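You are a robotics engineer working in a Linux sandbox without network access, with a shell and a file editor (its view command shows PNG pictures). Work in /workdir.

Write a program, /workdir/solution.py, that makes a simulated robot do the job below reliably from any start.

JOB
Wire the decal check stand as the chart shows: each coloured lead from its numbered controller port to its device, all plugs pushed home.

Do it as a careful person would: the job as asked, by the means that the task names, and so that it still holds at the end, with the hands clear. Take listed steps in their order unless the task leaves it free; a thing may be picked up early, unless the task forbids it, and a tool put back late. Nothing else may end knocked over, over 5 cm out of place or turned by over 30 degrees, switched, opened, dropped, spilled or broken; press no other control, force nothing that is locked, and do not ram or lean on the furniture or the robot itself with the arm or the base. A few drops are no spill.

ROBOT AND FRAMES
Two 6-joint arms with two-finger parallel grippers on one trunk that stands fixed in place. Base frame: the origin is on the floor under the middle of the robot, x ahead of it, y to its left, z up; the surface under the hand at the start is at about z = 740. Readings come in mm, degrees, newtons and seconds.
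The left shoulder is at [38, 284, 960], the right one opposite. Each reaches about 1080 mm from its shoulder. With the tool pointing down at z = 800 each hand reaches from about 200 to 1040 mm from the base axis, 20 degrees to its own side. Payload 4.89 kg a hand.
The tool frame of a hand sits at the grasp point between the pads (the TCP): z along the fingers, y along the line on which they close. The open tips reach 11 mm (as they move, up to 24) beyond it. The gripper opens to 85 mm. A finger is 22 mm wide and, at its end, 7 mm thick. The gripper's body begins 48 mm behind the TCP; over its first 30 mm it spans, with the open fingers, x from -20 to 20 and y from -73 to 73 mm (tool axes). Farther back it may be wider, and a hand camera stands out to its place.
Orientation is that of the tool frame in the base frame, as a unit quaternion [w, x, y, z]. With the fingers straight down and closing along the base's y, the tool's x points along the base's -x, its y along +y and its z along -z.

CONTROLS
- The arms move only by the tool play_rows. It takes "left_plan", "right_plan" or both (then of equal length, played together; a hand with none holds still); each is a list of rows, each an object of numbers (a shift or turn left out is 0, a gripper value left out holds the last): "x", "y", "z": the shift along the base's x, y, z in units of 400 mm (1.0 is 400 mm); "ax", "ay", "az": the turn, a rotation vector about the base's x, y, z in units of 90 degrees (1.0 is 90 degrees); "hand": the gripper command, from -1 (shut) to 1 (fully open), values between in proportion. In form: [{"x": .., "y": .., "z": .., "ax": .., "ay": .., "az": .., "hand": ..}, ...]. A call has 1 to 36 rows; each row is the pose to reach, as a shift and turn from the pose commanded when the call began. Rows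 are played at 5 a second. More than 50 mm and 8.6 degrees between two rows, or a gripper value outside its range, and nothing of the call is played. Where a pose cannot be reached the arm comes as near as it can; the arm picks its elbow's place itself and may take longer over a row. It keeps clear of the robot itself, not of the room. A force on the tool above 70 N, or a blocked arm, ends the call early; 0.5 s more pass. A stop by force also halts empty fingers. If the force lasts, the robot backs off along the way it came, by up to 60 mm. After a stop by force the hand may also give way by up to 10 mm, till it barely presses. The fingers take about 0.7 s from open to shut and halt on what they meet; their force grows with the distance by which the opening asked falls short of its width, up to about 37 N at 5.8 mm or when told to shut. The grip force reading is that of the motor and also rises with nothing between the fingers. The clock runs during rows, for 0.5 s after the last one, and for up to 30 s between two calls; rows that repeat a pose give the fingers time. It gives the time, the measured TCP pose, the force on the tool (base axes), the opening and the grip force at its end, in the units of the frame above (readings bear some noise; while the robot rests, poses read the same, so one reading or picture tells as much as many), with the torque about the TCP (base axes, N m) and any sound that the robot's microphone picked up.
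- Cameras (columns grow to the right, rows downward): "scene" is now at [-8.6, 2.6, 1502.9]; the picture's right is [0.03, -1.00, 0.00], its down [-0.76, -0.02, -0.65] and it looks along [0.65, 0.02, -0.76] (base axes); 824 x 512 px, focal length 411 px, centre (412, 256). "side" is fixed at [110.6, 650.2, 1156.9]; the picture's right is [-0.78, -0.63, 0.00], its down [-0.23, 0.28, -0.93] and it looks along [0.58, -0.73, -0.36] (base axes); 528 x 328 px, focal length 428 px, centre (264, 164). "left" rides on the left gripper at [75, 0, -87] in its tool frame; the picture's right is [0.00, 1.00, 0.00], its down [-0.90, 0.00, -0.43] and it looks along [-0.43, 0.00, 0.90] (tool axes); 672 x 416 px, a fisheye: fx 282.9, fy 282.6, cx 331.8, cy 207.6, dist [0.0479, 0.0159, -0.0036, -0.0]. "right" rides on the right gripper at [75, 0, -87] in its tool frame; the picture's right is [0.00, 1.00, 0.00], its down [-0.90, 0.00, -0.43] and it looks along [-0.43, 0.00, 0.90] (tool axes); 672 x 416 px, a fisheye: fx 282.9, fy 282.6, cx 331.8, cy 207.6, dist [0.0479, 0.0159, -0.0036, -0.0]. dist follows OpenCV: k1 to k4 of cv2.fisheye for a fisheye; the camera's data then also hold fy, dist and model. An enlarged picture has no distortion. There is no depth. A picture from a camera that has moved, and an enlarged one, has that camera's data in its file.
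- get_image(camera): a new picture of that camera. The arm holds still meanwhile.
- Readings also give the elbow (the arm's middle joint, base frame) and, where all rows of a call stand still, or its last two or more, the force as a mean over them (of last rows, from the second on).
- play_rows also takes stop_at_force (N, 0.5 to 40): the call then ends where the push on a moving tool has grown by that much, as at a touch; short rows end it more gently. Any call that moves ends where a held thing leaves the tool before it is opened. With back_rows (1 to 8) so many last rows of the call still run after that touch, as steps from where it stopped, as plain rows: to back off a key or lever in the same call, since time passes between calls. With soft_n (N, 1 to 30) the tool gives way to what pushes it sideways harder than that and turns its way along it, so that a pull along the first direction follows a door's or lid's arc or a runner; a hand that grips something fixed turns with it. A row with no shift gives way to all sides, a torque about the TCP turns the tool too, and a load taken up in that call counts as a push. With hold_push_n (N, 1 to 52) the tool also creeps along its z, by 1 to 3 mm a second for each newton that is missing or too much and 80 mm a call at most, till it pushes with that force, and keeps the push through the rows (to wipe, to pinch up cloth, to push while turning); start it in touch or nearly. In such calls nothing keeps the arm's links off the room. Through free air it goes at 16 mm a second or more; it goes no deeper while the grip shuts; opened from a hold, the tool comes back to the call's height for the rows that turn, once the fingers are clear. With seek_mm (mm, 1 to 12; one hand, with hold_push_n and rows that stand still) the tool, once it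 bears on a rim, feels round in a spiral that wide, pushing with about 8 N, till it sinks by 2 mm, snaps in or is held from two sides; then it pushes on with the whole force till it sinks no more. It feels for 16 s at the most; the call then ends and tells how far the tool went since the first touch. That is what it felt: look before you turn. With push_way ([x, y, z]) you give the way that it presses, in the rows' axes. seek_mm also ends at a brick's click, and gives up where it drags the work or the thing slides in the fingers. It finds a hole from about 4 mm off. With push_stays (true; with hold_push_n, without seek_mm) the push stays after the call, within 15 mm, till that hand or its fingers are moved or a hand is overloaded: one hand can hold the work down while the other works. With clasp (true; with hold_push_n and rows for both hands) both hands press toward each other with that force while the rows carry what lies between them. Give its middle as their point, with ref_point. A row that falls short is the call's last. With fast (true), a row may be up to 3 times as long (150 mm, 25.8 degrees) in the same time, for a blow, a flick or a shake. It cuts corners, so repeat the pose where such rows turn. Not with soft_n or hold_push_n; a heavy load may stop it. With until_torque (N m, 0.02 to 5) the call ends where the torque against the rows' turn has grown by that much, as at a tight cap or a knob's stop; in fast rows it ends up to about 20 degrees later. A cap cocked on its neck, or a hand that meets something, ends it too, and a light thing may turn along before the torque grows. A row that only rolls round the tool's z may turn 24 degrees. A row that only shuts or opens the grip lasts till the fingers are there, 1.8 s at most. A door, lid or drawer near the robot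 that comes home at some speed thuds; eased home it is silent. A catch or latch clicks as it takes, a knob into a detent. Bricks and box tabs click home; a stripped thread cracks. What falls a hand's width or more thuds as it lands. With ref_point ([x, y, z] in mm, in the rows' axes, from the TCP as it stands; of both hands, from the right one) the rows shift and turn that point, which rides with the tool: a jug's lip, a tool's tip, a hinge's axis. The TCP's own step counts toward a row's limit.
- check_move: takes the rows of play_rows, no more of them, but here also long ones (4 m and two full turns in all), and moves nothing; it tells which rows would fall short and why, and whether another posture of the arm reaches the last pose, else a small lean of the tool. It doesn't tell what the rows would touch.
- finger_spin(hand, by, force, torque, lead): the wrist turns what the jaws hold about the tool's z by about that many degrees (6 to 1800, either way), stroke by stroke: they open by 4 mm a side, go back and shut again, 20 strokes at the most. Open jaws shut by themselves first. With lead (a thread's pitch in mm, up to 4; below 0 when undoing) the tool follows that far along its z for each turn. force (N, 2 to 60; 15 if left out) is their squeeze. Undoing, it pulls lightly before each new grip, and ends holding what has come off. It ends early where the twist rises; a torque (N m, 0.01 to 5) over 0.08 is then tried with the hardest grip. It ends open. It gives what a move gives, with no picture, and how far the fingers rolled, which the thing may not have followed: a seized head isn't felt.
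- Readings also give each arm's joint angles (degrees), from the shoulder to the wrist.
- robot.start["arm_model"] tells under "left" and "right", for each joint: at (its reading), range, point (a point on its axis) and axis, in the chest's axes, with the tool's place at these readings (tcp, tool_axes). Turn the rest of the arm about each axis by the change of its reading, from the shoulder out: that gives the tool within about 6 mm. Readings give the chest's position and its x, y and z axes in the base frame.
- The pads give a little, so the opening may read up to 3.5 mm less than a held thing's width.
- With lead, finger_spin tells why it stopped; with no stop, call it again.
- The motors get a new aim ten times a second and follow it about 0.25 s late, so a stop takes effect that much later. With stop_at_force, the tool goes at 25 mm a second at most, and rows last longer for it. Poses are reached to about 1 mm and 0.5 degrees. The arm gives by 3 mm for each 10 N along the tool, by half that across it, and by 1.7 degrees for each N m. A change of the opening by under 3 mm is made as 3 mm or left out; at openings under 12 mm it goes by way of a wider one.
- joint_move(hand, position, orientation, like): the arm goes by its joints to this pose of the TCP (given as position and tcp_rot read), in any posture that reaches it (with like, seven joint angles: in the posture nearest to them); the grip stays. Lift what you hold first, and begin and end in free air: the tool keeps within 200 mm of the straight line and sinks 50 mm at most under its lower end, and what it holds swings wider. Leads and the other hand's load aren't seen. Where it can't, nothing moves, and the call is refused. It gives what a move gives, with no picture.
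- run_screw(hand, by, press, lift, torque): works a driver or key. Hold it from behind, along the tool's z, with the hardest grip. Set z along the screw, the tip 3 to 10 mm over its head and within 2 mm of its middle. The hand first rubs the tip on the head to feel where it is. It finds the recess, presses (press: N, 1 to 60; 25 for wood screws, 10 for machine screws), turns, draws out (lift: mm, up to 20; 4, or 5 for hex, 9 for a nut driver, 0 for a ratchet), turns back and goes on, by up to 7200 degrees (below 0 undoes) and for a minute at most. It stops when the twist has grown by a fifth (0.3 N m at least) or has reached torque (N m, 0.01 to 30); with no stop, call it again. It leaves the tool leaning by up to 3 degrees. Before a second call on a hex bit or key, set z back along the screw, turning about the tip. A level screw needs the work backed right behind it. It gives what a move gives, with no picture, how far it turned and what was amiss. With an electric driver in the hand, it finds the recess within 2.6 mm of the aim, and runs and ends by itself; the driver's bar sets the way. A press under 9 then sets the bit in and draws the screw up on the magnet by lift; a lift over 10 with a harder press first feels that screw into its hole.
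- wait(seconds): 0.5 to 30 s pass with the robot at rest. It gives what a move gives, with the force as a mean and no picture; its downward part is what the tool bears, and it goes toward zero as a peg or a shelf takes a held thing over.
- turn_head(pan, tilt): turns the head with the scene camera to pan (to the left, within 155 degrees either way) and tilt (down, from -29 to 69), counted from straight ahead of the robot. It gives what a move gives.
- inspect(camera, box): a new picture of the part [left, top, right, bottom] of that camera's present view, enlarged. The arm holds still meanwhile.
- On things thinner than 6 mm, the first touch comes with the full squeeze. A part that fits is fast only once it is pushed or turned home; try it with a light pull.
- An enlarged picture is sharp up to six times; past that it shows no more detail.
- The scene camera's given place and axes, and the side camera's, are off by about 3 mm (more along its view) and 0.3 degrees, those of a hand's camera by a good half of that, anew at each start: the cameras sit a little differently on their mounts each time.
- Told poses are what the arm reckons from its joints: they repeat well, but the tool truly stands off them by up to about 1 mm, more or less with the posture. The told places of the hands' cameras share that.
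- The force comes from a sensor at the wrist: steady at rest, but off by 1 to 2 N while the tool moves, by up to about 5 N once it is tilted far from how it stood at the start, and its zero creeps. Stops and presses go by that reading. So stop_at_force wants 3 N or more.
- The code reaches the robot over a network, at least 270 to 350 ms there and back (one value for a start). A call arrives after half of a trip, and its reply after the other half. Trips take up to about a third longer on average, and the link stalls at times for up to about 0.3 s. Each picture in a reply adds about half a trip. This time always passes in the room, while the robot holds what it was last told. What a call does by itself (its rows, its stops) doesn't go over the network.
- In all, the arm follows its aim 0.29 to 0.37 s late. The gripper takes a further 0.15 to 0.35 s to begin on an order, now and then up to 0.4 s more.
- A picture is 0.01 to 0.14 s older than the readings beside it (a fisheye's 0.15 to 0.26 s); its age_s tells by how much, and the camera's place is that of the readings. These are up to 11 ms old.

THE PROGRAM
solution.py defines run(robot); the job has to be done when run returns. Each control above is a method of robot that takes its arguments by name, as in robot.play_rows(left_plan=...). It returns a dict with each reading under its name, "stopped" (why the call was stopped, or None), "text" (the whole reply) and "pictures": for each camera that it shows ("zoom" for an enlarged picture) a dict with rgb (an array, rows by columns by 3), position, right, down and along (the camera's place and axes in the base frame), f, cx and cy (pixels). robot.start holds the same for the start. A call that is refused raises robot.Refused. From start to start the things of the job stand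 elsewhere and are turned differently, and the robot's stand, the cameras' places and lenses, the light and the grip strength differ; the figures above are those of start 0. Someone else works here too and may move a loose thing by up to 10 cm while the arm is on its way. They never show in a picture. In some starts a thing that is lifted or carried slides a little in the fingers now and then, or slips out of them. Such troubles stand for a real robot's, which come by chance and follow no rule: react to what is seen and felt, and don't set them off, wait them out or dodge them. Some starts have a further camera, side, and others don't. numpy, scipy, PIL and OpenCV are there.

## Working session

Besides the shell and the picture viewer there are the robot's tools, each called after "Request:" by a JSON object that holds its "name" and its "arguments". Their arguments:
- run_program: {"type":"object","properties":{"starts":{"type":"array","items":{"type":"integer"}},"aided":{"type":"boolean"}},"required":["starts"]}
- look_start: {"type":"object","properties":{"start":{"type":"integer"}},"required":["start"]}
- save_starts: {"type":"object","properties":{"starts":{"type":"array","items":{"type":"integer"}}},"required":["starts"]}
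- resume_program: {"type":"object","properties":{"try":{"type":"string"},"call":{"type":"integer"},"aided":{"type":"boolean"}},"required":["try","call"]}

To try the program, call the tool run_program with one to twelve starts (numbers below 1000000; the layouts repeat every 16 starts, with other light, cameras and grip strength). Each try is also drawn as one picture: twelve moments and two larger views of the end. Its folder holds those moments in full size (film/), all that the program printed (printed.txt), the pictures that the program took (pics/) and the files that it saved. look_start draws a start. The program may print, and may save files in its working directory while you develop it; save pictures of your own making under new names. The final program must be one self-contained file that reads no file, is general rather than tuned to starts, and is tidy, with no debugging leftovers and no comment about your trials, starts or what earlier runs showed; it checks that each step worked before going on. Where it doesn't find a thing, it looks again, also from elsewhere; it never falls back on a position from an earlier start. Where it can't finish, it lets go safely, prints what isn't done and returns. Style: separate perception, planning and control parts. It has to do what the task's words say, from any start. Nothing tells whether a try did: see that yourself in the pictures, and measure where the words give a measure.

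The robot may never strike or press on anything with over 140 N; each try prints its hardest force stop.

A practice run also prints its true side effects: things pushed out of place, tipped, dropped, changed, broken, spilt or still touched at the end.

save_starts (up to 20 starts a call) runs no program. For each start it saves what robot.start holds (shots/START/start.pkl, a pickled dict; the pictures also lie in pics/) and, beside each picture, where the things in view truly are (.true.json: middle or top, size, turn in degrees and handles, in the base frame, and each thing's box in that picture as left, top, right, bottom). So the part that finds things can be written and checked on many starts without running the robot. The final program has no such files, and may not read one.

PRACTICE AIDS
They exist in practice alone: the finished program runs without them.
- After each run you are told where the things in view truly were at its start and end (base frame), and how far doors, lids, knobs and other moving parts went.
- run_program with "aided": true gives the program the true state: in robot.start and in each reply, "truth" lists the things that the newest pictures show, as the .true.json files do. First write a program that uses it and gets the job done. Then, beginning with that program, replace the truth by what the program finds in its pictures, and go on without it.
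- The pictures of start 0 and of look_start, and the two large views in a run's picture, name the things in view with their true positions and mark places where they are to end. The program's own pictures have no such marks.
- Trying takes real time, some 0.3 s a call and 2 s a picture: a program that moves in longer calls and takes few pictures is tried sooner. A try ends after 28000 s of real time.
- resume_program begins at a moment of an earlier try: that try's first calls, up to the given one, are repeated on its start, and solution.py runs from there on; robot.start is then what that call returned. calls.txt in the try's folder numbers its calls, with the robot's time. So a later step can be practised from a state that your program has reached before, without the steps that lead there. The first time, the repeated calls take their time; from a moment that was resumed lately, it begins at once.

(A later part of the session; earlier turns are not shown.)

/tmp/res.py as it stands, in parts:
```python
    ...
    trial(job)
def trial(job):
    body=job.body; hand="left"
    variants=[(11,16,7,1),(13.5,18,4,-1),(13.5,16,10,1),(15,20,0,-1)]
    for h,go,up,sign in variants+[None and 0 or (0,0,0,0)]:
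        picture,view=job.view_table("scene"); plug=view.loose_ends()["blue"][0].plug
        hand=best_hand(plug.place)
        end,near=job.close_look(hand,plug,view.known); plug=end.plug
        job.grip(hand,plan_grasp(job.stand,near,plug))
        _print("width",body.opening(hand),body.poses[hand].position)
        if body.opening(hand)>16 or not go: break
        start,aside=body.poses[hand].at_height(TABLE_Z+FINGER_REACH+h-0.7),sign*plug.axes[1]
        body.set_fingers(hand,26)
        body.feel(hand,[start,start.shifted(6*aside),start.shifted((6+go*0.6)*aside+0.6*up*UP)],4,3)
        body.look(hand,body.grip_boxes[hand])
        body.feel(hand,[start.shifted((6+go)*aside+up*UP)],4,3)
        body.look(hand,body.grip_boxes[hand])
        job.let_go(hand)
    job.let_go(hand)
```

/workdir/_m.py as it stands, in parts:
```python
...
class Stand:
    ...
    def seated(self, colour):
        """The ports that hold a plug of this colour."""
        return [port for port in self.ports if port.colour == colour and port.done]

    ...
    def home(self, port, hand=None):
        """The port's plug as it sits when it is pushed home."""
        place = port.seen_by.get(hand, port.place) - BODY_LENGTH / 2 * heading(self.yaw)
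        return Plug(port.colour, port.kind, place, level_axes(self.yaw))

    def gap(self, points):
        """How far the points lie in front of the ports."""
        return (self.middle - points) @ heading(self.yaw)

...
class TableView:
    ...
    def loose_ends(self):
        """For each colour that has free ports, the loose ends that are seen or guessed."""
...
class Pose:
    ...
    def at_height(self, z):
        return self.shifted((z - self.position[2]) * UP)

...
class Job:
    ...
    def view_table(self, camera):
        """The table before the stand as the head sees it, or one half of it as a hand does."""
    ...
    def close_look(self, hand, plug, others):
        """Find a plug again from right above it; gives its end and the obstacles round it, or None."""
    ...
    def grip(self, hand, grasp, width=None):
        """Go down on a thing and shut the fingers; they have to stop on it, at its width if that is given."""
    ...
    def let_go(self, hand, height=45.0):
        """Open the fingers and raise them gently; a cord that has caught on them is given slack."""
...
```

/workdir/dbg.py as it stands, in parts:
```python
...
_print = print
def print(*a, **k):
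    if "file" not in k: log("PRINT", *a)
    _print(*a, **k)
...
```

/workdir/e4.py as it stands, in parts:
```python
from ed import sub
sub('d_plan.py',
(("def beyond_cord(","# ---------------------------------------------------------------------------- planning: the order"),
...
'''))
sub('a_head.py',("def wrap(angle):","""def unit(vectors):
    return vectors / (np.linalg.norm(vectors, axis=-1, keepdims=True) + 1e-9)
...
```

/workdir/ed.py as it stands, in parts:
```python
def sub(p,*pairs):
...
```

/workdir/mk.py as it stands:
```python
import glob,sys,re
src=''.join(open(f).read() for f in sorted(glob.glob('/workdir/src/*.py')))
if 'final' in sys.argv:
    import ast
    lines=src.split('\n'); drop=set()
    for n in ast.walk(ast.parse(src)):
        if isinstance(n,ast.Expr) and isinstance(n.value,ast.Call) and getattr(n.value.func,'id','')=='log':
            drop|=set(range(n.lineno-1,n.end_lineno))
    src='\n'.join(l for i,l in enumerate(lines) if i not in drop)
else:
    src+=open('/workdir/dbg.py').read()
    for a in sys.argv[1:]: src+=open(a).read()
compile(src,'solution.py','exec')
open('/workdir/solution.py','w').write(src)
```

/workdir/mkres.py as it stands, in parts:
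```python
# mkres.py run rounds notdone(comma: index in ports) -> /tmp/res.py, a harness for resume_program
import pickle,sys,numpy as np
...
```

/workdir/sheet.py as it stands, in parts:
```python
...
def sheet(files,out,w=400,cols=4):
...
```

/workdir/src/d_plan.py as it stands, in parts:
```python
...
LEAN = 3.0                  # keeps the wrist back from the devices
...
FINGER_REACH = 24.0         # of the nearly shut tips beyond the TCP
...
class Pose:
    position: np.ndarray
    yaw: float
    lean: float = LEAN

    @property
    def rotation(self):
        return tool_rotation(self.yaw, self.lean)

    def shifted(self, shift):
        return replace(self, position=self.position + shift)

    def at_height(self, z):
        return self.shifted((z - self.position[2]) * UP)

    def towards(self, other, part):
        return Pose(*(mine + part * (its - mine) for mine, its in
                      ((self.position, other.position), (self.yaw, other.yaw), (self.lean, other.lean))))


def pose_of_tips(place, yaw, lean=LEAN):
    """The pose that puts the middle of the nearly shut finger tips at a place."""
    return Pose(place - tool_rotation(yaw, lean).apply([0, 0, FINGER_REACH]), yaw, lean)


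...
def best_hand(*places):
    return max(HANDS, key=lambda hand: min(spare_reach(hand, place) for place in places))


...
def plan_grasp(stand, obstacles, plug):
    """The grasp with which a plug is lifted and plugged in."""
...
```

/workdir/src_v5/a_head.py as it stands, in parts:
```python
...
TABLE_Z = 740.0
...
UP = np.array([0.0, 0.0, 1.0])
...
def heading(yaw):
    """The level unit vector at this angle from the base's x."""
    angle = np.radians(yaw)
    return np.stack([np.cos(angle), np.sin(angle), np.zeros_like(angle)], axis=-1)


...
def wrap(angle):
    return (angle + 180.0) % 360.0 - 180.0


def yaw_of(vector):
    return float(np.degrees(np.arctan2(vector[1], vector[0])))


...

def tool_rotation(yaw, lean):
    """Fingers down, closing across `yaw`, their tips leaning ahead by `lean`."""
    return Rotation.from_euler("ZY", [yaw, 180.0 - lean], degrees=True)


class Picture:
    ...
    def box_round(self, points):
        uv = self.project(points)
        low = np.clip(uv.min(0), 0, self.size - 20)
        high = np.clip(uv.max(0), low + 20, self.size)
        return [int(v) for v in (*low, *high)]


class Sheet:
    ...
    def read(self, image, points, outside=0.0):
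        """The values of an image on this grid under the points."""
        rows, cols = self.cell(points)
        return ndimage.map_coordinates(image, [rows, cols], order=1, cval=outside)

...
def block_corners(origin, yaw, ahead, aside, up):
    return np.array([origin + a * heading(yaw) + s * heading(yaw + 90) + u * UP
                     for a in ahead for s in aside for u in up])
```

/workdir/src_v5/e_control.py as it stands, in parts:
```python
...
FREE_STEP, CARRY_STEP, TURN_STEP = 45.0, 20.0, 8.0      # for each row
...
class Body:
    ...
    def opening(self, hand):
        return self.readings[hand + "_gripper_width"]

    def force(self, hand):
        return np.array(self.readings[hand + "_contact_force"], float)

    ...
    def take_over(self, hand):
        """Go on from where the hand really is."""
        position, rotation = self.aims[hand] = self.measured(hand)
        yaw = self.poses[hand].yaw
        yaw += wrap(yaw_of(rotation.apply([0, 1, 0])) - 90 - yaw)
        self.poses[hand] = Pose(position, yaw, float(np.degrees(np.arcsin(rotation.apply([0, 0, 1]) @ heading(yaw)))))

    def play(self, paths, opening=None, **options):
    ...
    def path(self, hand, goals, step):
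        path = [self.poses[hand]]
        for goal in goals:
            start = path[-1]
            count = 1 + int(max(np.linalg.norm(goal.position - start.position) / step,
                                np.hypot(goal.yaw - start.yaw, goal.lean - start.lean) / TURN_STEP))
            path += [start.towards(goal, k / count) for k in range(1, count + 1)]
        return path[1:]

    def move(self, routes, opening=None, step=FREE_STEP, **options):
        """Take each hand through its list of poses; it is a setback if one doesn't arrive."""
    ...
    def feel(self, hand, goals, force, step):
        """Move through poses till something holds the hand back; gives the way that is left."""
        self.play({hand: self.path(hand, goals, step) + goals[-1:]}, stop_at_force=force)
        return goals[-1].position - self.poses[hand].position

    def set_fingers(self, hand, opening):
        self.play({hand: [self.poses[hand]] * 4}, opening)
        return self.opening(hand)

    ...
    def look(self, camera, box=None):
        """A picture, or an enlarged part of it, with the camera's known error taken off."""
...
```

```bash
cd /workdir; cat src/b_stand.py | sed -n 1,140p; ls runs/022_start271/pics | tail -30; cat hv.py
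```

```text
# ---------------------------------------------------------------------------- perception: the stand

@dataclass(eq=False)
class Port:
    name: str
    kind: Kind
    place: np.ndarray                               # as the head sees it
    seen_by: dict = field(default_factory=dict)     # hand -> place as that hand's camera sees it
    colour: str = ""
    done: bool = False


@dataclass
class Stand:
    """The row of ports; `yaw` points into them."""
    middle: np.ndarray
    yaw: float
    controller: list
    devices: list
    room: float = 0.0           # from the ports to the table's front edge

    @property
    def ports(self):
        return self.controller + self.devices

    def seated(self, colour):
        """The ports that hold a plug of this colour."""
        return [port for port in self.ports if port.colour == colour and port.done]

    def free(self, colour):
        """The ports that wait for a plug of this colour, from the right to the left."""
        return sorted((port for port in self.ports if port.colour == colour and not port.done),
                      key=lambda port: self.side(port.place))

    def finished(self):
        """The colours of the leads that have both plugs in."""
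        return [colour for colour in COLOURS if not self.free(colour)]

    def home(self, port, hand=None):
        """The port's plug as it sits when it is pushed home."""
        place = port.seen_by.get(hand, port.place) - BODY_LENGTH / 2 * heading(self.yaw)
        return Plug(port.colour, port.kind, place, level_axes(self.yaw))

    def gap(self, points):
        """How far the points lie in front of the ports."""
        return (self.middle - points) @ heading(self.yaw)

    def side(self, points):
        """How far the points lie to the left of the stand's middle."""
        return (points - self.middle) @ heading(self.yaw + 90)

    def at(self, gap, side, z):
        point = self.middle - gap * heading(self.yaw) + side * heading(self.yaw + 90)
        return np.array([point[0], point[1], z])

    def off_cord(self, colour, points):
        """How far the points lie outside the V in which a cord hangs when both its plugs are in."""
        sides = [self.side(port.place) for port in self.ports if port.colour == colour]
        half = np.ptp(sides) / 2
        depth = np.sqrt(max(CORD_LENGTH ** 2 / 4 - half ** 2, 1))
        aside, out = np.abs(self.side(points) - np.mean(sides)) - half, self.gap(points) - BODY_LENGTH - SLEEVE_LENGTH
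        slanting = (aside * depth + (out - 20) * half) / np.hypot(depth, half)
        return np.max([aside, slanting, out - depth], axis=0)


def darkness(image, size):
    """How much darker than its surroundings each pixel of a mark under `size` pixels is (0..1)."""
    grey = cv2.GaussianBlur(image.mean(2), (0, 0), 0.8)
    ground = cv2.morphologyEx(grey, cv2.MORPH_CLOSE, np.ones((size, size), np.uint8))
    return (ground - grey) / (ground + 1.0)


def colour_likeness(image, grey):
    """For each hue band how surely a pixel has it (0..1); the colour cast is taken from `grey`."""
    balanced = np.ascontiguousarray(image / np.maximum(grey, 1.0), dtype=np.float32)
    hue, saturation, value = cv2.split(cv2.cvtColor(balanced, cv2.COLOR_RGB2HSV))
    hue = np.where(hue > 300, hue - 360, hue)
    vivid = np.clip((saturation - 0.22) / 0.32, 0, 1) * (saturation * value > 0.1)
    return {name: vivid * ((hue >= low) & (hue < high)) for name, (low, high) in HUES.items()}


def find_controller(picture):
    """Places where the blue-grey controller may stand, the likeliest first."""
    sheet = level_sheet((TABLE_Z + BOX_HEIGHT - 10) * UP, 0, (300, 1300), (-800, 800), 5.0)
    image = cv2.GaussianBlur(picture.sample(sheet.points()), (0, 0), 1) + 1
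    light = image.mean(2)
    lit = light > 0.6 * np.percentile(light, 75)
    blueness = (image[..., 2] - image[..., 0]) / (image[..., 2] + image[..., 0])
    blueness -= np.median(blueness[lit])
    tinted = (lit & (blueness > 0.03) & (blueness < 0.17)).astype(np.float32)
    score = cv2.blur(tinted, (52, 22)) - 0.8 * cv2.blur(tinted, (110, 60))
    places = []
    while len(places) < 2 and score.max() > 0.3:
        row, col = np.unravel_index(score.argmax(), score.shape)
        places.append(sheet.point(row, col))
        score[max(row - 25, 0):row + 25, max(col - 40, 0):col + 40] = 0
    return places


def find_holes(picture, sheet, tallest):
    """Small lone dark marks on a sheet whose columns run along the row of ports: (place, area)."""
    image = picture.sample(sheet.points())
    dark = darkness(image, sheet.cells(tallest + 4))
    dark[ndimage.maximum_filter(image.max(2) == 0, 7)] = 0
    labels, _ = ndimage.label(dark > 0.2)
    holes, pad, beside = [], sheet.cells(1.5), sheet.cells(8)
    for index, (rows, cols) in enumerate(ndimage.find_objects(labels), 1):
        height, width = (rows.stop - rows.start) * sheet.step, (cols.stop - cols.start) * sheet.step
        if not (2 <= height <= tallest and 2.5 <= width <= 19) or min(rows.start, cols.start) < pad:
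            continue
        band = labels[rows, max(cols.start - beside, 0):cols.stop + beside]
        if np.mean((band != 0) & (band != index)) > 0.03 or np.mean(labels[rows, cols] == index) < 0.55:
            continue
        patch = dark[rows.start - pad:rows.stop + pad, cols.start - pad:cols.stop + pad]
        if patch.max() < 0.3:
            continue
        weight = np.clip((patch / patch.max() - 0.35) / 0.3, 0, 1)
        row, col = ndimage.center_of_mass(weight)
        holes.append((sheet.point(rows.start - pad + row, cols.start - pad + col),
                      weight.sum() * sheet.step ** 2))
    return holes


def find_stand(pictures, near):
    """The stand from enlarged head pictures: a straight row of ports, the controller's evenly spaced."""
    sheet = level_sheet([near[0], near[1], TABLE_Z + PORT_HEIGHT], 0, (-170, 70), (-520, 520), 0.5)
    holes = []
    for picture in pictures:
        for place, area in find_holes(picture, sheet, 13):
            sight = place - picture.position
            if all(np.linalg.norm(place - other) > 8 for other, _ in holes):
                holes.append((place, area * abs(sight[2] / sight[0])))
    holes.sort(key=lambda hole: -hole[0][1])
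    places = np.array([place for place, _ in holes])
    for i, j in zip(*np.triu_indices(len(holes), 2 * PORT_COUNT - 1)):
        yaw = yaw_of(places[i] - places[j]) - 90
        row = np.flatnonzero(np.abs((places - places[i]) @ heading(yaw)) < 3.5)
        if len(row) != 2 * PORT_COUNT:
            continue
        steps = np.linalg.norm(np.diff(places[row], axis=0), axis=1)
308_zoom.json
308_zoom.png
312_zoom.json
312_zoom.png
314_left.json
314_left.png
321_zoom.json
321_zoom.png
323_zoom.json
323_zoom.png
327_zoom.json
327_zoom.png
329_left.json
329_left.png
335_zoom.json
335_zoom.png
337_zoom.json
337_zoom.png
342_zoom.json
342_zoom.png
344_left.json
344_left.png
350_zoom.json
350_zoom.png
352_zoom.json
352_zoom.png
356_zoom.json
356_zoom.png
358_left.json
358_left.png
from dev import *
import sys,re
# head views of a run, rectified, only those that differ:  hv.py run [n ...]
out=[]
for a in sys.argv[1:]:
    d,_,ns=a.partition(':'); r=Run(d); st=r.stand; last=None
    steps={}
    for l in open(r.d+'/log.txt'):
        w=l.split()
        if len(w)>3 and w[2]=='STEP': cur=int(w[0]); steps[cur]=w[3][0]+' rest'*('REST' in l)
        elif len(w)>3 and w[2] in('SHIFT','PRINT') and steps: steps[cur]+=' '+w[2].lower()
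    ns=[int(n) for n in ns.split(',')] if ns else [m[0] for m in r.meta if m[1]['camera']=='scene' and m[0]>13]
    for n in ns:
        P=r.pic(n); sh=M.level_sheet(st.at(0,0,747),st.yaw,(-360,40),(-490,490),1.0)
        im=P.sample(sh.points())[::-1,::-1,::-1]; im=np.clip(im*170/np.median(im[im>0]),0,255).astype(np.uint8).copy()
        b=cv2.blur(im,(5,5)).astype(int)
        if last is not None and (np.abs(b-last).max(2)>30).sum()<150: continue
        last=b; cv2.putText(im,'%s:%d %s'%(d[9:],n,steps.get(n,'')),(3,385),0,1.2,(255,0,255),2); out.append(im)
sheet(out,'v/a.png',*((490,4) if len(out)>12 else (660,3) if len(out)>4 else (980,2)))
```

```bash
cd /workdir; cat sheet.py; python3 - <<'E'
import cv2,numpy as np
from sheet import sheet
ims=[]
for n in (308,321,323,335,337,350,352):
    try:
        ims.append(cv2.imread(f'runs/022_start271/pics/{n}_zoom.png'))
    except Exception as e: print(e)
for n in (314,329):
    im=cv2.imread(f'runs/022_start271/pics/{n}_left.png')
    ims.append(im[60:330,180:490])
print([i.shape for i in ims])
sheet(ims,'v/a.png',400,5)
E
```

```text
import sys,glob,cv2,numpy as np
def sheet(files,out,w=400,cols=4):
    ims=[]
    for f in files:
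        im=cv2.imread(f) if isinstance(f,str) else f
        im=cv2.resize(im,(w,int(im.shape[0]*w/im.shape[1])),interpolation=cv2.INTER_AREA)
        if isinstance(f,str): cv2.putText(im,f.split('/')[-1][:-4],(3,14),0,0.45,(255,0,255),1)
        ims.append(im)
    rows=[]
    for i in range(0,len(ims),cols):
        r=ims[i:i+cols]; h=max(a.shape[0] for a in r); R=np.zeros((h,w*cols,3),np.uint8)
        for j,a in enumerate(r): R[:a.shape[0],j*w:(j+1)*w]=a
        rows.append(R)
    cv2.imwrite(out,np.vstack(rows))
if __name__=='__main__':
    sheet(sys.argv[4:],sys.argv[1],int(sys.argv[2]),int(sys.argv[3]))
[(672, 672, 3), (672, 672, 3), (672, 672, 3), (672, 672, 3), (672, 672, 3), (672, 672, 3), (672, 672, 3), (270, 310, 3), (270, 310, 3)]
```

View /workdir/v/a.png

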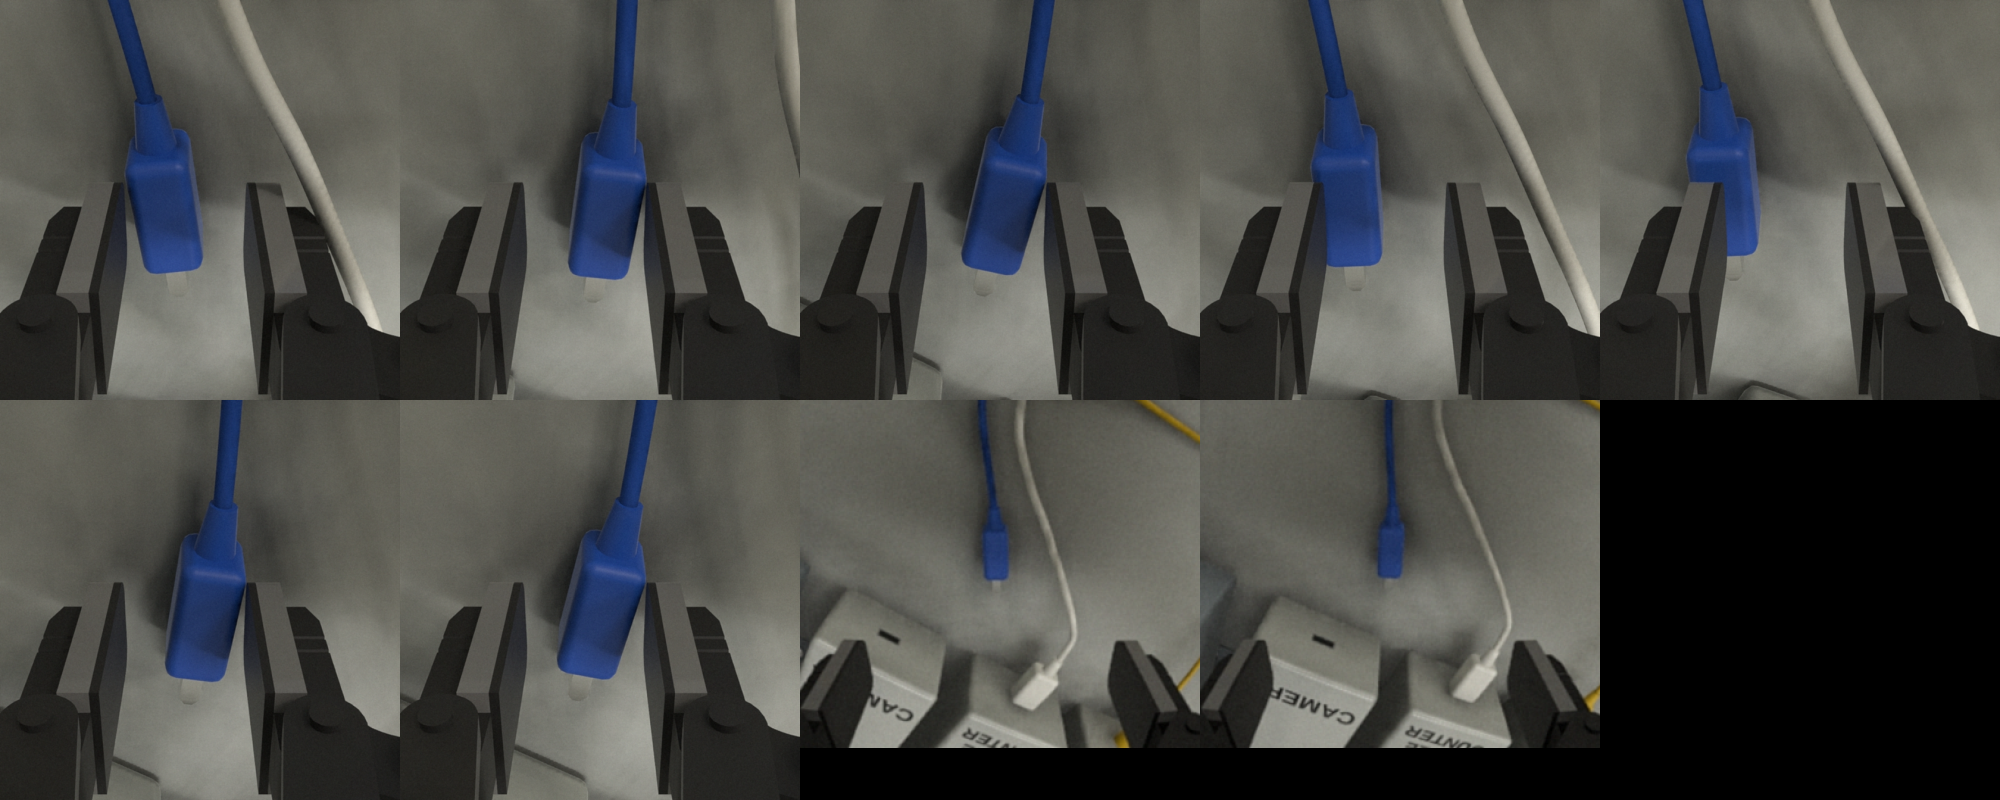

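```bash
cd /workdir; cp -r src src_v6; python3 - <<'E'
from ed import sub
sub('a_head.py',('''def tool_rotation(yaw, lean):
    """Fingers down, closing across `yaw`, their tips leaning ahead by `lean`."""
    return Rotation.from_euler("ZY", [yaw, 180.0 - lean], degrees=True)''','''def tool_rotation(yaw, lean, roll=0.0):
    """Fingers down, closing across `yaw`, their tips leaning ahead by `lean` and to the left by `roll`."""
    return Rotation.from_euler("ZXY", [yaw, roll, 180.0 - lean], degrees=True)'''))
sub('d_plan.py',('''    lean: float = LEAN

    @property
    def rotation(self):
        return tool_rotation(self.yaw, self.lean)
''','''    lean: float = LEAN
    roll: float = 0.0

    @property
    def angles(self):
        return np.array([self.yaw, self.lean, self.roll])

    @property
    def rotation(self):
        return tool_rotation(*self.angles)
'''),('''        return Pose(*(mine + part * (its - mine) for mine, its in
                      ((self.position, other.position), (self.yaw, other.yaw), (self.lean, other.lean))))
''','''        return Pose(self.position + part * (other.position - self.position),
                    *(self.angles + part * (other.angles - self.angles)))
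'''),('''def pose_of_tips(place, yaw, lean=LEAN):
    """The pose that puts the middle of the nearly shut finger tips at a place."""
    return Pose(place - tool_rotation(yaw, lean).apply([0, 0, FINGER_REACH]), yaw, lean)''','''def pose_of_tips(place, yaw, lean=LEAN, roll=0.0):
    """The pose that puts the middle of the nearly shut finger tips at a place."""
    return Pose(place - tool_rotation(yaw, lean, roll).apply([0, 0, FINGER_REACH]), yaw, lean, roll)'''))
sub('e_control.py',('''        yaw = self.poses[hand].yaw
        yaw += wrap(yaw_of(rotation.apply([0, 1, 0])) - 90 - yaw)
        self.poses[hand] = Pose(position, yaw, float(np.degrees(np.arcsin(rotation.apply([0, 0, 1]) @ heading(yaw)))))
''','''        (yaw, roll, pitch), last_yaw = rotation.as_euler("ZXY", degrees=True), self.poses[hand].yaw
        self.poses[hand] = Pose(position, last_yaw + wrap(yaw - last_yaw), wrap(180 - pitch), roll)
'''),('np.hypot(goal.yaw - start.yaw, goal.lean - start.lean) / TURN_STEP','np.linalg.norm(goal.angles - start.angles) / TURN_STEP'))
E
python3 - <<'E'
s=open('/tmp/res.py').read()
s=s[:s.index('def trial(job)')]+'''
def trial(job):
    body=job.body; hand="left"
    variants=[(11.5,45,1),(11.5,45,-1),(10,55,1),(10,55,-1)]
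    for h,roll,sign in variants+[(0,0,0)]:
        picture,view=job.view_table("scene"); plug=view.loose_ends()["blue"][0].plug
        hand=best_hand(plug.place)
        end,near=job.close_look(hand,plug,view.known); plug=end.plug
        job.grip(hand,plan_grasp(job.stand,near,plug))
        _print("width",body.opening(hand),body.poses[hand].position,job.stand.gap(plug.place))
        if body.opening(hand)>16 or not roll: break
        start=body.poses[hand]
        tips=np.r_[start.position[:2],TABLE_Z+h]
        body.set_fingers(hand,22)
        body.feel(hand,[pose_of_tips(tips,start.yaw)],4,4)
        _print("again",body.set_fingers(hand,0))
        tilted=pose_of_tips(tips,start.yaw,0,sign*roll); away=-sign*heading(start.yaw+90)
        _print(body.feel(hand,[body.poses[hand].shifted(5*UP),tilted.shifted(5*UP),tilted],6,4),body.opening(hand),body.force(hand))
        body.look(hand,body.grip_boxes[hand]); body.look("scene",job.overview.box_round(block_corners(tips,0,(-80,80),(-120,120),(0,60))))
        body.set_fingers(hand,20)
        _print(body.force(hand))
        body.look(hand,body.grip_boxes[hand])
        _print(body.feel(hand,[body.poses[hand].shifted(25*away)],6,4))
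        body.look(hand,body.grip_boxes[hand])
        body.move({hand:[body.poses[hand].shifted(25*UP+10*away),start.shifted(60*UP+30*away)]},step=10)
    job.let_go(hand)
'''
open('/tmp/res.py','w').write(s)
E
python3 mk.py /tmp/res.py; python3 -c "
import numpy as np
from scipy.spatial.transform import Rotation as R
r=R.from_euler('ZXY',[0,45,177],degrees=True); print(r.apply([0,0,1]), r.as_euler('ZXY',degrees=True)); r=R.from_euler('ZXY',[100,0,184],degrees=True); print(r.as_euler('ZXY',degrees=True))"
```

```text
[ 0.05233596  0.70613772 -0.70613772] [ -0.  45. 177.]
[ 1.00000000e+02  1.27222187e-14 -1.76000000e+02]
```

Request:
{"name": "resume_program", "arguments": {"try": "021_start271", "call": 248}}

```text
start 271: the program ran to its end; ended at 978 s after 82 calls; force stops 1, the hardest at 70 N; side effects: none; picture: runs/023_start271/film.png
truly, at the start (base frame, mm): yellow lead middle [388.0, 28.0, 743.0]; yellow plug middle [516.0, -16.0, 747.0], turned -120.0 degrees; yellow plug middle [486.0, -58.0, 747.0], turned -118.0 degrees; white lead middle [333.0, 145.0, 743.0]; white plug middle [449.0, 206.0, 747.0], turned -73.0 degrees; white plug middle [463.0, 158.0, 747.0], turned -73.0 degrees; blue lead middle [325.0, 24.0, 744.0]; blue plug middle [430.0, 102.0, 747.0], turned -65.0 degrees; blue plug middle [452.0, 57.0, 747.0], turned -65.0 degrees; orange lead middle [324.0, -480.0, 743.0]; orange plug middle [430.0, -402.0, 747.0], turned -65.0 degrees; orange plug middle [451.0, -448.0, 747.0], turned -65.0 degrees; green lead middle [339.0, -192.0, 743.0]; green plug middle [465.0, -146.0, 747.0], turned -81.0 degrees; green plug middle [473.0, -195.0, 747.0], turned -81.0 degrees; red lead middle [416.0, -244.0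, 743.0]
truly, at the end (base frame, mm): yellow lead middle [410.0, 239.0, 748.0]; yellow plug middle [571.0, 265.0, 770.0], turned -90.0 degrees; yellow plug middle [405.0, 69.0, 747.0], turned -172.0 degrees; white lead middle [464.0, 26.0, 761.0]; white plug middle [569.0, 170.0, 770.0], turned -90.0 degrees; white plug middle [569.0, -99.0, 770.0], turned -91.0 degrees; blue lead middle [428.0, -3.0, 756.0]; blue plug middle [516.0, 99.0, 749.0], turned -96.0 degrees; blue plug middle [569.0, -60.0, 770.0], turned -90.0 degrees; orange lead middle [314.0, -516.0, 743.0]; orange plug middle [418.0, -431.0, 747.0], turned -62.0 degrees; orange plug middle [443.0, -494.0, 747.0], turned -71.0 degrees; green lead middle [454.0, -296.0, 754.0]; green plug middle [571.0, -180.0, 770.0], turned -90.0 degrees; green plug middle [571.0, -410.0, 770.0], turned -90.0 degrees; red lead middle [466.0, -370.0, 757.0]
width 14.0 [518.7  86.2 765.5] 62.42371613372598
again 14.0
[ 0.3 -0.3 -2. ] 14.0 [-0.4 -0.6  2.1]
[-0.4 -0.5  1.1]
[  6.  -11.3   0.3]
width 14.0 [514.1  95.6 765.5] 67.05756572216421
again 14.0
[0. 0. 0.] 14.0 [0.1 0.2 2.9]
[ 0.3  0.4 -1. ]
[0. 0. 0.]
width 14.0 [517.1  93.1 765.5] 64.29506017306873
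again 14.0
[ 2.1 -0.1 -6.7] 14.0 [ 0.   0.3 -2.6]
[-2.3  0.3  1.4]
[ 14.7 -21.   -0.6]
width 14.0 [510.  102.3 765.5] 71.55766693446967
again 14.0
[0. 0. 0.] 14.0 [-0.5  0.5  1.6]
[-0.6  0.7  1.5]
[0. 0. 0.]
width 14.0 [514.9  97.8 765.5] 66.73971499168307
```

```bash
cd /workdir; ls runs/023_start271/pics | grep png | tail -32 | tr '\n' ' '; grep -v "^[0-9]* t[0-9]* *close" runs/023_start271/log.txt | cut -c1-200 | sed -n 8,45p
```

```text
298_scene.png 299_zoom.png 301_left.png 309_zoom.png 310_zoom.png 312_zoom.png 314_zoom.png 317_zoom.png 320_left.png 328_zoom.png 329_zoom.png 331_zoom.png 333_zoom.png 336_zoom.png 338_left.png 347_zoom.png 348_zoom.png 350_zoom.png 352_zoom.png 355_zoom.png 357_left.png 365_zoom.png 366_zoom.png 369_zoom.png 371_zoom.png 374_zoom.png 376_left.png 10 t829   . 4 ([517.8, 86.3, 775.5], [-0.1, 0.3, -0.1], 14.0)
11 t832   . 11 ([526.1, 71.4, 770.5], [-0.4, -0.6, 2.1], 14.0) stopped in row 11 (left hand): the force on the tool changed by as much as was asked; the commanded pose now lies on the row's line, as f
14 t835   . 4 ([526.2, 71.4, 770.6], [-0.4, -0.5, 1.1], 20.0)
16 t838   . 8 ([531.4, 60.4, 770.2], [-0.5, -1.6, 0.9], 20.0) stopped in row 6 (left hand): the force on the tool changed by as much as was asked; the commanded pose now lies on the row's line, as far
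18 t841   . 10 ([532.5, 59.7, 825.9], [0.0, 0.9, 0.2], 20.0)
19 t846   . 16 ([519.7, 560.3, 1120.5], [-0.1, 0.1, 0.2], 20.0)
21 t851   . 15 ([519.0, 96.3, 856.5], [0.4, -0.1, 0.4], 85.3)
23 t854   . 7 ([514.1, 96.1, 801.9], [0.2, 0.3, 1.1], 29.6)
24 t858   . 11 ([514.8, 95.8, 765.6], [0.1, 0.8, 0.6], 29.6)
25 t860   . 4 ([514.8, 95.8, 765.7], [0.1, 0.6, 0.5], 14.0)
25 t860 width 14.0
26 t862   . 4 ([514.8, 95.8, 765.6], [0.1, 0.8, 0.6], 21.6)
27 t864   . 4 ([513.1, 95.4, 775.6], [-0.1, 0.6, 0.2], 22.1)
28 t866   . 4 ([513.2, 95.3, 775.6], [0.0, 0.4, 0.4], 14.0)
29 t869   . 11 ([506.3, 111.3, 770.7], [0.1, 0.2, 2.9], 14.0)
32 t873   . 4 ([506.3, 111.5, 770.9], [0.3, 0.4, -1.0], 20.0)
34 t876   . 8 ([495.3, 132.9, 768.5], [0.9, 0.2, -1.5], 19.5)
36 t880   . 10 ([500.8, 122.8, 826.1], [0.4, 0.6, -0.1], 20.0)
37 t884   . 15 ([519.9, 561.0, 1120.4], [0.5, 0.5, 0.0], 20.0)
39 t889   . 15 ([522.4, 92.2, 856.5], [0.3, 0.9, 0.7], 85.3)
41 t892   . 7 ([517.2, 93.5, 801.6], [0.3, 1.2, 0.6], 30.4)
42 t896   . 11 ([517.2, 93.7, 765.7], [-0.2, 0.4, 0.9], 30.4)
43 t898   . 4 ([517.2, 93.7, 765.8], [-0.3, 0.6, 1.0], 14.0)
43 t898 width 14.0
44 t900   . 4 ([517.2, 93.7, 765.8], [-0.1, 0.8, 0.9], 22.1)
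45 t902   . 4 ([516.3, 92.7, 774.1], [0.2, 0.9, -0.1], 22.1)
46 t904   . 4 ([516.3, 92.8, 774.0], [0.4, 1.0, -0.1], 14.0)
47 t907   . 12 ([525.7, 76.7, 770.5], [0.0, 0.3, -2.6], 14.0) stops so far: 1, the hardest at 70 N stopped in row 11 (left hand): the force on the tool passed its limit at 70 N (the readings are from 
50 t911   . 4 ([524.2, 78.0, 771.2], [-2.3, 0.3, 1.4], 19.5) stops so far: 1, the hardest at 70 N
52 t913   . 8 ([524.6, 76.7, 771.1], [-2.1, -2.3, 1.4], 20.0) stops so far: 1, the hardest at 70 N stopped in row 3 (left hand): the force on the tool changed by as much as was asked; the commanded po
54 t916   . 11 ([533.5, 69.2, 825.7], [0.0, 1.1, -0.4], 20.0) stops so far: 1, the hardest at 70 N
55 t920   . 16 ([520.2, 561.1, 1120.6], [0.0, 0.1, 0.4], 20.0) stops so far: 1, the hardest at 70 N
57 t926   . 14 ([515.1, 102.4, 856.0], [-0.5, 0.9, 0.5], 85.3) stops so far: 1, the hardest at 70 N
59 t929   . 7 ([510.3, 103.0, 801.8], [0.1, 0.9, 0.3], 30.4) stops so far: 1, the hardest at 70 N
60 t932   . 11 ([510.6, 102.8, 765.8], [0.1, 0.4, 1.0], 30.4) stops so far: 1, the hardest at 70 N
61 t935   . 4 ([510.6, 102.8, 765.8], [0.0, 0.4, 0.6], 14.0) stops so far: 1, the hardest at 70 N
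61 t935 width 14.0
62 t937   . 4 ([510.6, 102.8, 765.7], [0.0, 0.4, 0.6], 22.1) stops so far: 1, the hardest at 70 N
```

```bash
cd /workdir; python3 sheet.py v/a.png 400 4 $(for n in 309 310 312 314 328 329 331 333 347 348 350 352 365 366 369 371; do echo runs/023_start271/pics/${n}_zoom.png; done)
```

```text
(no output)
```

View /workdir/v/a.png

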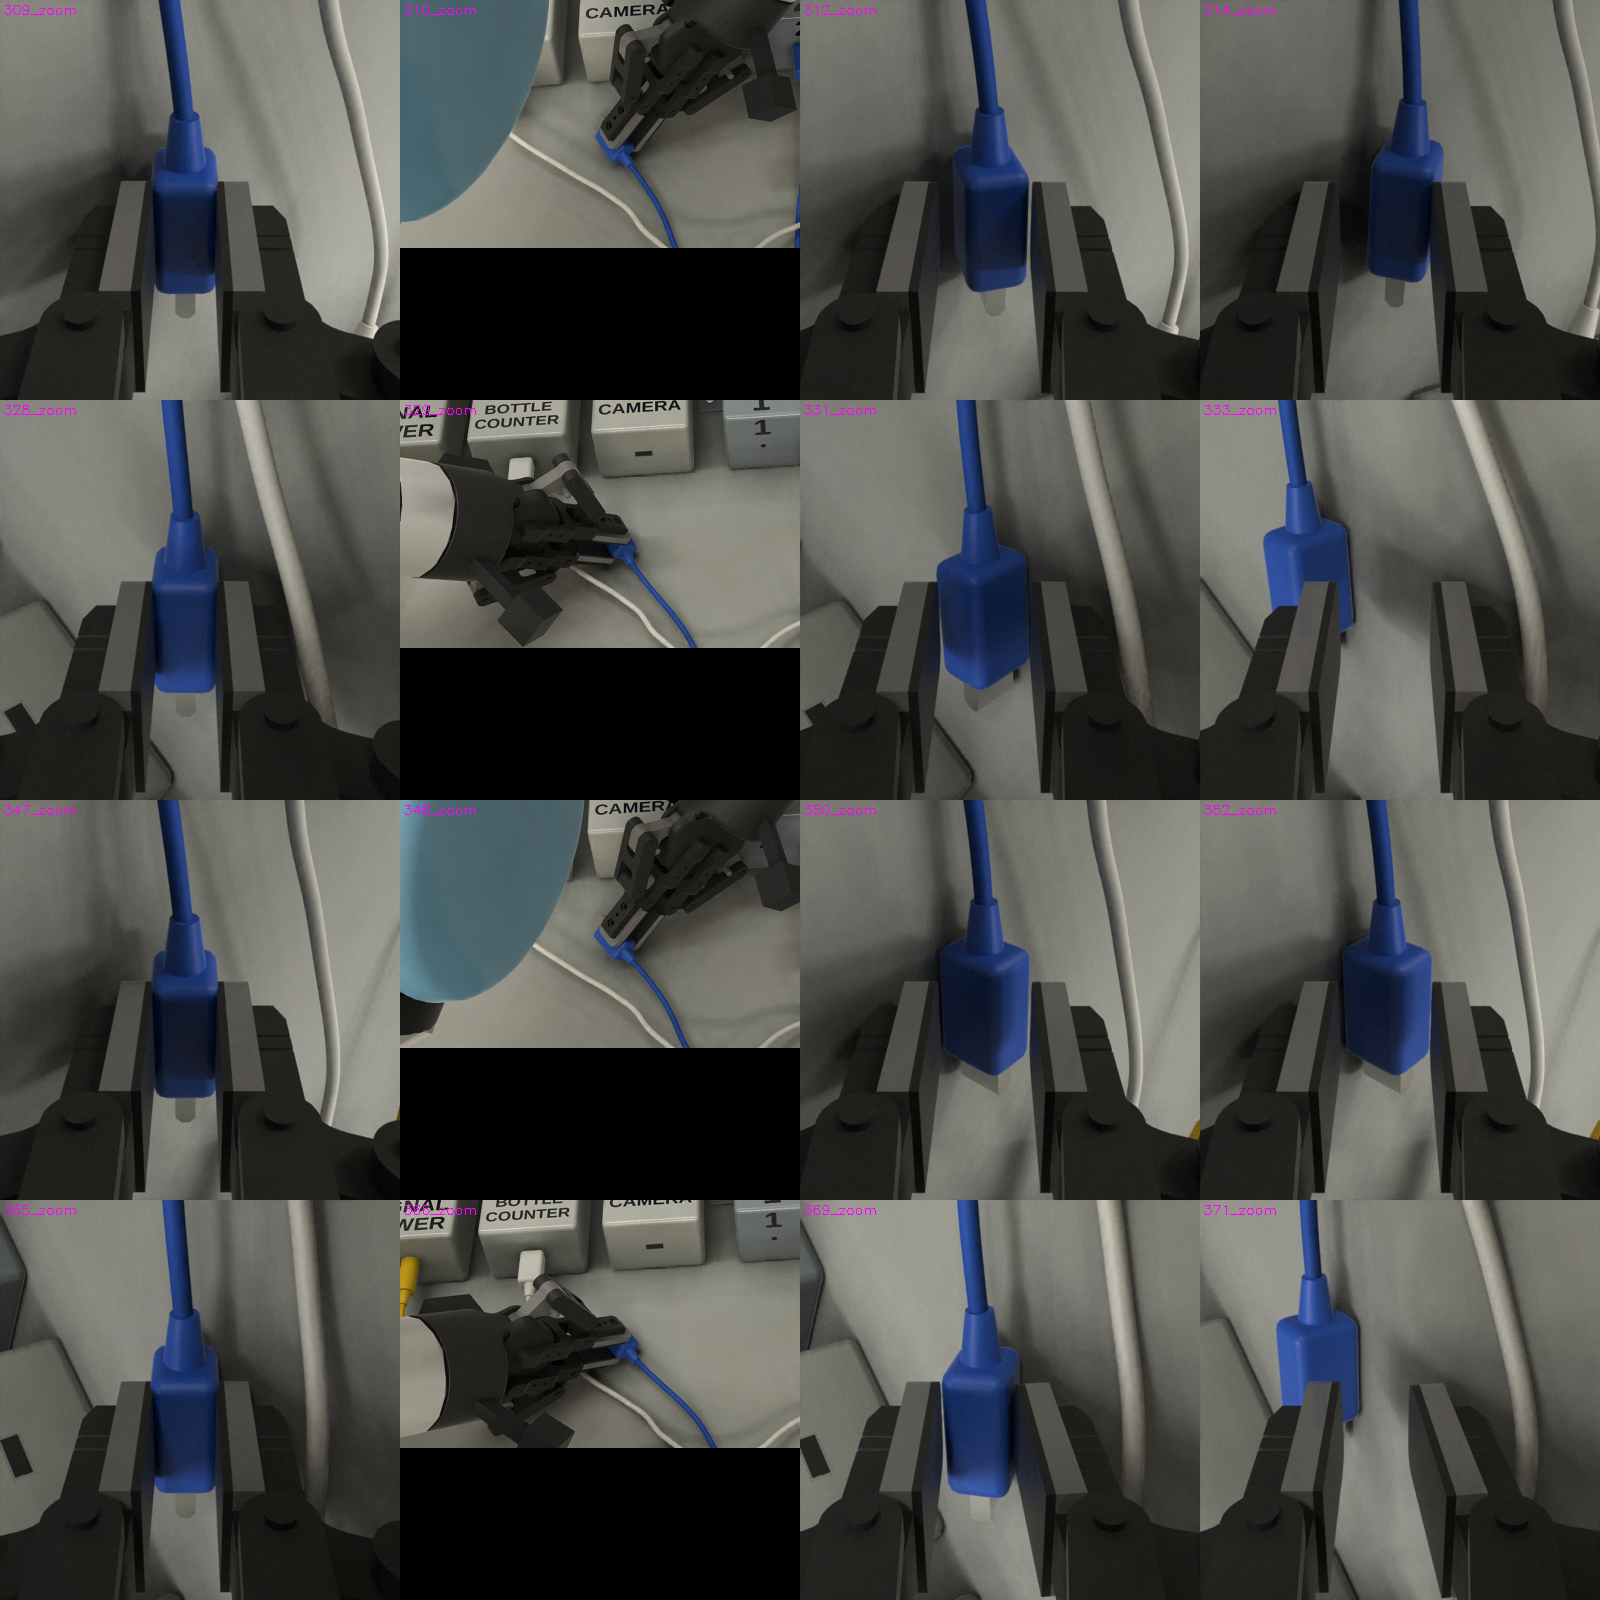

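```bash
cd /workdir; ls runs | grep -E "start53|start271|start253"; python3 - <<'E'
import cv2,glob
from sheet import sheet
a=cv2.imread('runs/023_start271/pics/374_zoom.png'); print(a.shape)
f=sorted(glob.glob('runs/023_start271/film/*')); print(f)
cv2.imwrite('v/a.png',a)
E
```

```text
013_start53
017_start53
019_start53
020_start253
021_start253
021_start271
022_start271
023_start271
(512, 824, 3)
['runs/023_start271/film/00_802s.png', 'runs/023_start271/film/01_802s.png', 'runs/023_start271/film/02_808s.png', 'runs/023_start271/film/03_808s.png', 'runs/023_start271/film/04_851s.png', 'runs/023_start271/film/05_851s.png', 'runs/023_start271/film/06_898s.png', 'runs/023_start271/film/07_898s.png', 'runs/023_start271/film/08_945s.png', 'runs/023_start271/film/09_945s.png', 'runs/023_start271/film/10_978s.png', 'runs/023_start271/film/11_978s.png']
```

```bash
cd /workdir; python3 - <<'E'
import cv2,glob
from sheet import sheet
a=cv2.imread('runs/023_start271/pics/374_zoom.png')
a=cv2.resize(a[230:420,130:530],None,fx=4,fy=4,interpolation=cv2.INTER_CUBIC)
cv2.imwrite('v/a.png',a)
E
```

```text
(no output)
```

View /workdir/v/a.png

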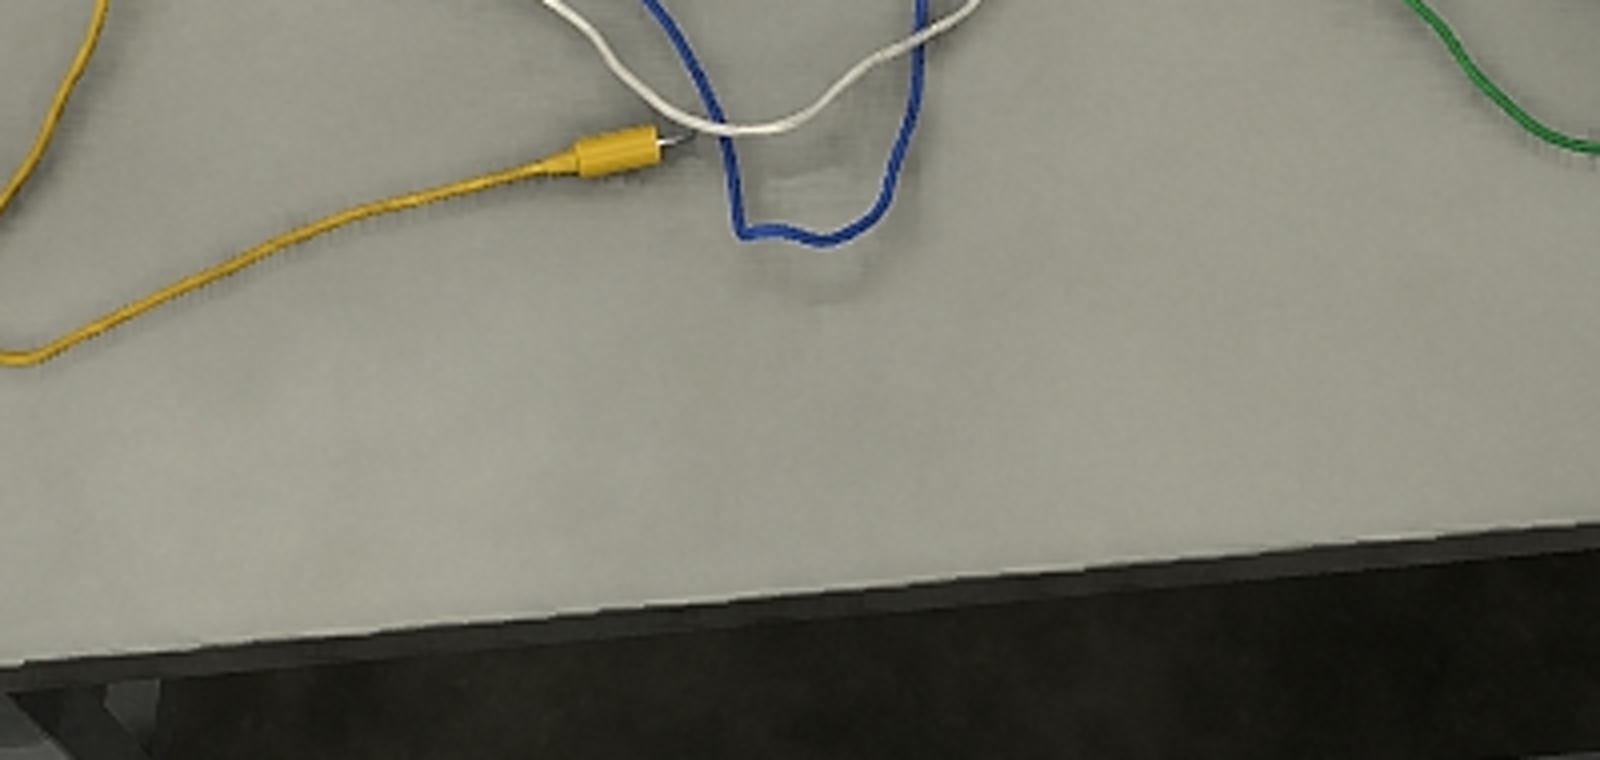

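```bash
cd /workdir; python3 - <<'E'
s=open('/tmp/res.py').read()
s=s[:s.index('def trial(job)')]+'''
def trial(job):
    body=job.body; hand="left"; stand=job.stand
    for k in range(3):
        picture,view=job.view_table("scene"); plug=view.loose_ends()["blue"][0].plug
        hand=best_hand(plug.place)
        end,near=job.close_look(hand,plug,view.known); plug=end.plug
        job.grip(hand,plan_grasp(job.stand,near,plug))
        _print("width",body.opening(hand),body.poses[hand].position,job.stand.gap(plug.place))
        if body.opening(hand)>16 or k==2: break
        start=body.poses[hand]
        anchor=stand.home(stand.seated("blue")[0]).tail
        yaw=stand.yaw+110
        goal=pose_of_tips(np.r_[(anchor+440*heading(yaw))[:2],TABLE_Z+25],yaw)
        mid=pose_of_tips(np.r_[(anchor+330*heading(yaw))[:2],TABLE_Z+25],yaw)
        _print(body.feel(hand,[start.shifted(25*UP),mid,goal],4,5),body.force(hand))
        body.look("scene")
        back=body.poses[hand].shifted(-30*heading(yaw)).at_height(start.position[2])
        body.feel(hand,[back],4,4)
        job.let_go(hand)
    job.let_go(hand)
'''
open('/tmp/res.py','w').write(s)
E
python3 mk.py /tmp/res.py
```

```text
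(no output)
```

Request:
{"name": "resume_program", "arguments": {"try": "021_start271", "call": 248}}

```text
start 271: the program ran to its end; ended at 873 s after 23 calls; force stops 0; side effects: none; picture: runs/024_start271/film.png
truly, at the start (base frame, mm): yellow lead middle [388.0, 28.0, 743.0]; yellow plug middle [516.0, -16.0, 747.0], turned -120.0 degrees; yellow plug middle [486.0, -58.0, 747.0], turned -118.0 degrees; white lead middle [333.0, 145.0, 743.0]; white plug middle [449.0, 206.0, 747.0], turned -73.0 degrees; white plug middle [463.0, 158.0, 747.0], turned -73.0 degrees; blue lead middle [325.0, 24.0, 744.0]; blue plug middle [430.0, 102.0, 747.0], turned -65.0 degrees; blue plug middle [452.0, 57.0, 747.0], turned -65.0 degrees; orange lead middle [324.0, -480.0, 743.0]; orange plug middle [430.0, -402.0, 747.0], turned -65.0 degrees; orange plug middle [451.0, -448.0, 747.0], turned -65.0 degrees; green lead middle [339.0, -192.0, 743.0]; green plug middle [465.0, -146.0, 747.0], turned -81.0 degrees; green plug middle [473.0, -195.0, 747.0], turned -81.0 degrees; red lead middle [416.0, -244.0, 743.0]
truly, at the end (base frame, mm): yellow lead middle [411.0, 239.0, 747.0]; yellow plug middle [571.0, 265.0, 770.0], turned -90.0 degrees; yellow plug middle [404.0, 69.0, 747.0], turned -172.0 degrees; white lead middle [462.0, 29.0, 760.0]; white plug middle [569.0, 170.0, 770.0], turned -90.0 degrees; white plug middle [569.0, -99.0, 770.0], turned -91.0 degrees; blue lead middle [448.0, 95.0, 756.0]; blue plug middle [416.0, 313.0, 747.0], turned 6.0 degrees; blue plug middle [569.0, -60.0, 770.0], turned -91.0 degrees; orange lead middle [314.0, -516.0, 743.0]; orange plug middle [418.0, -431.0, 747.0], turned -62.0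 degrees; orange plug middle [443.0, -494.0, 747.0], turned -71.0 degrees; green lead middle [454.0, -296.0, 754.0]; green plug middle [571.0, -180.0, 770.0], turned -90.0 degrees; green plug middle [571.0, -410.0, 770.0], turned -90.0 degrees; red lead middle [466.0, -370.0, 757.0]
width 14.0 [518.7  86.3 765.5] 62.43502017167039
[0. 0. 0.] [ 0.3 -0.4  0.4]
width 17.9 [415.8 314.1 765.5] 169.53046602175107
```

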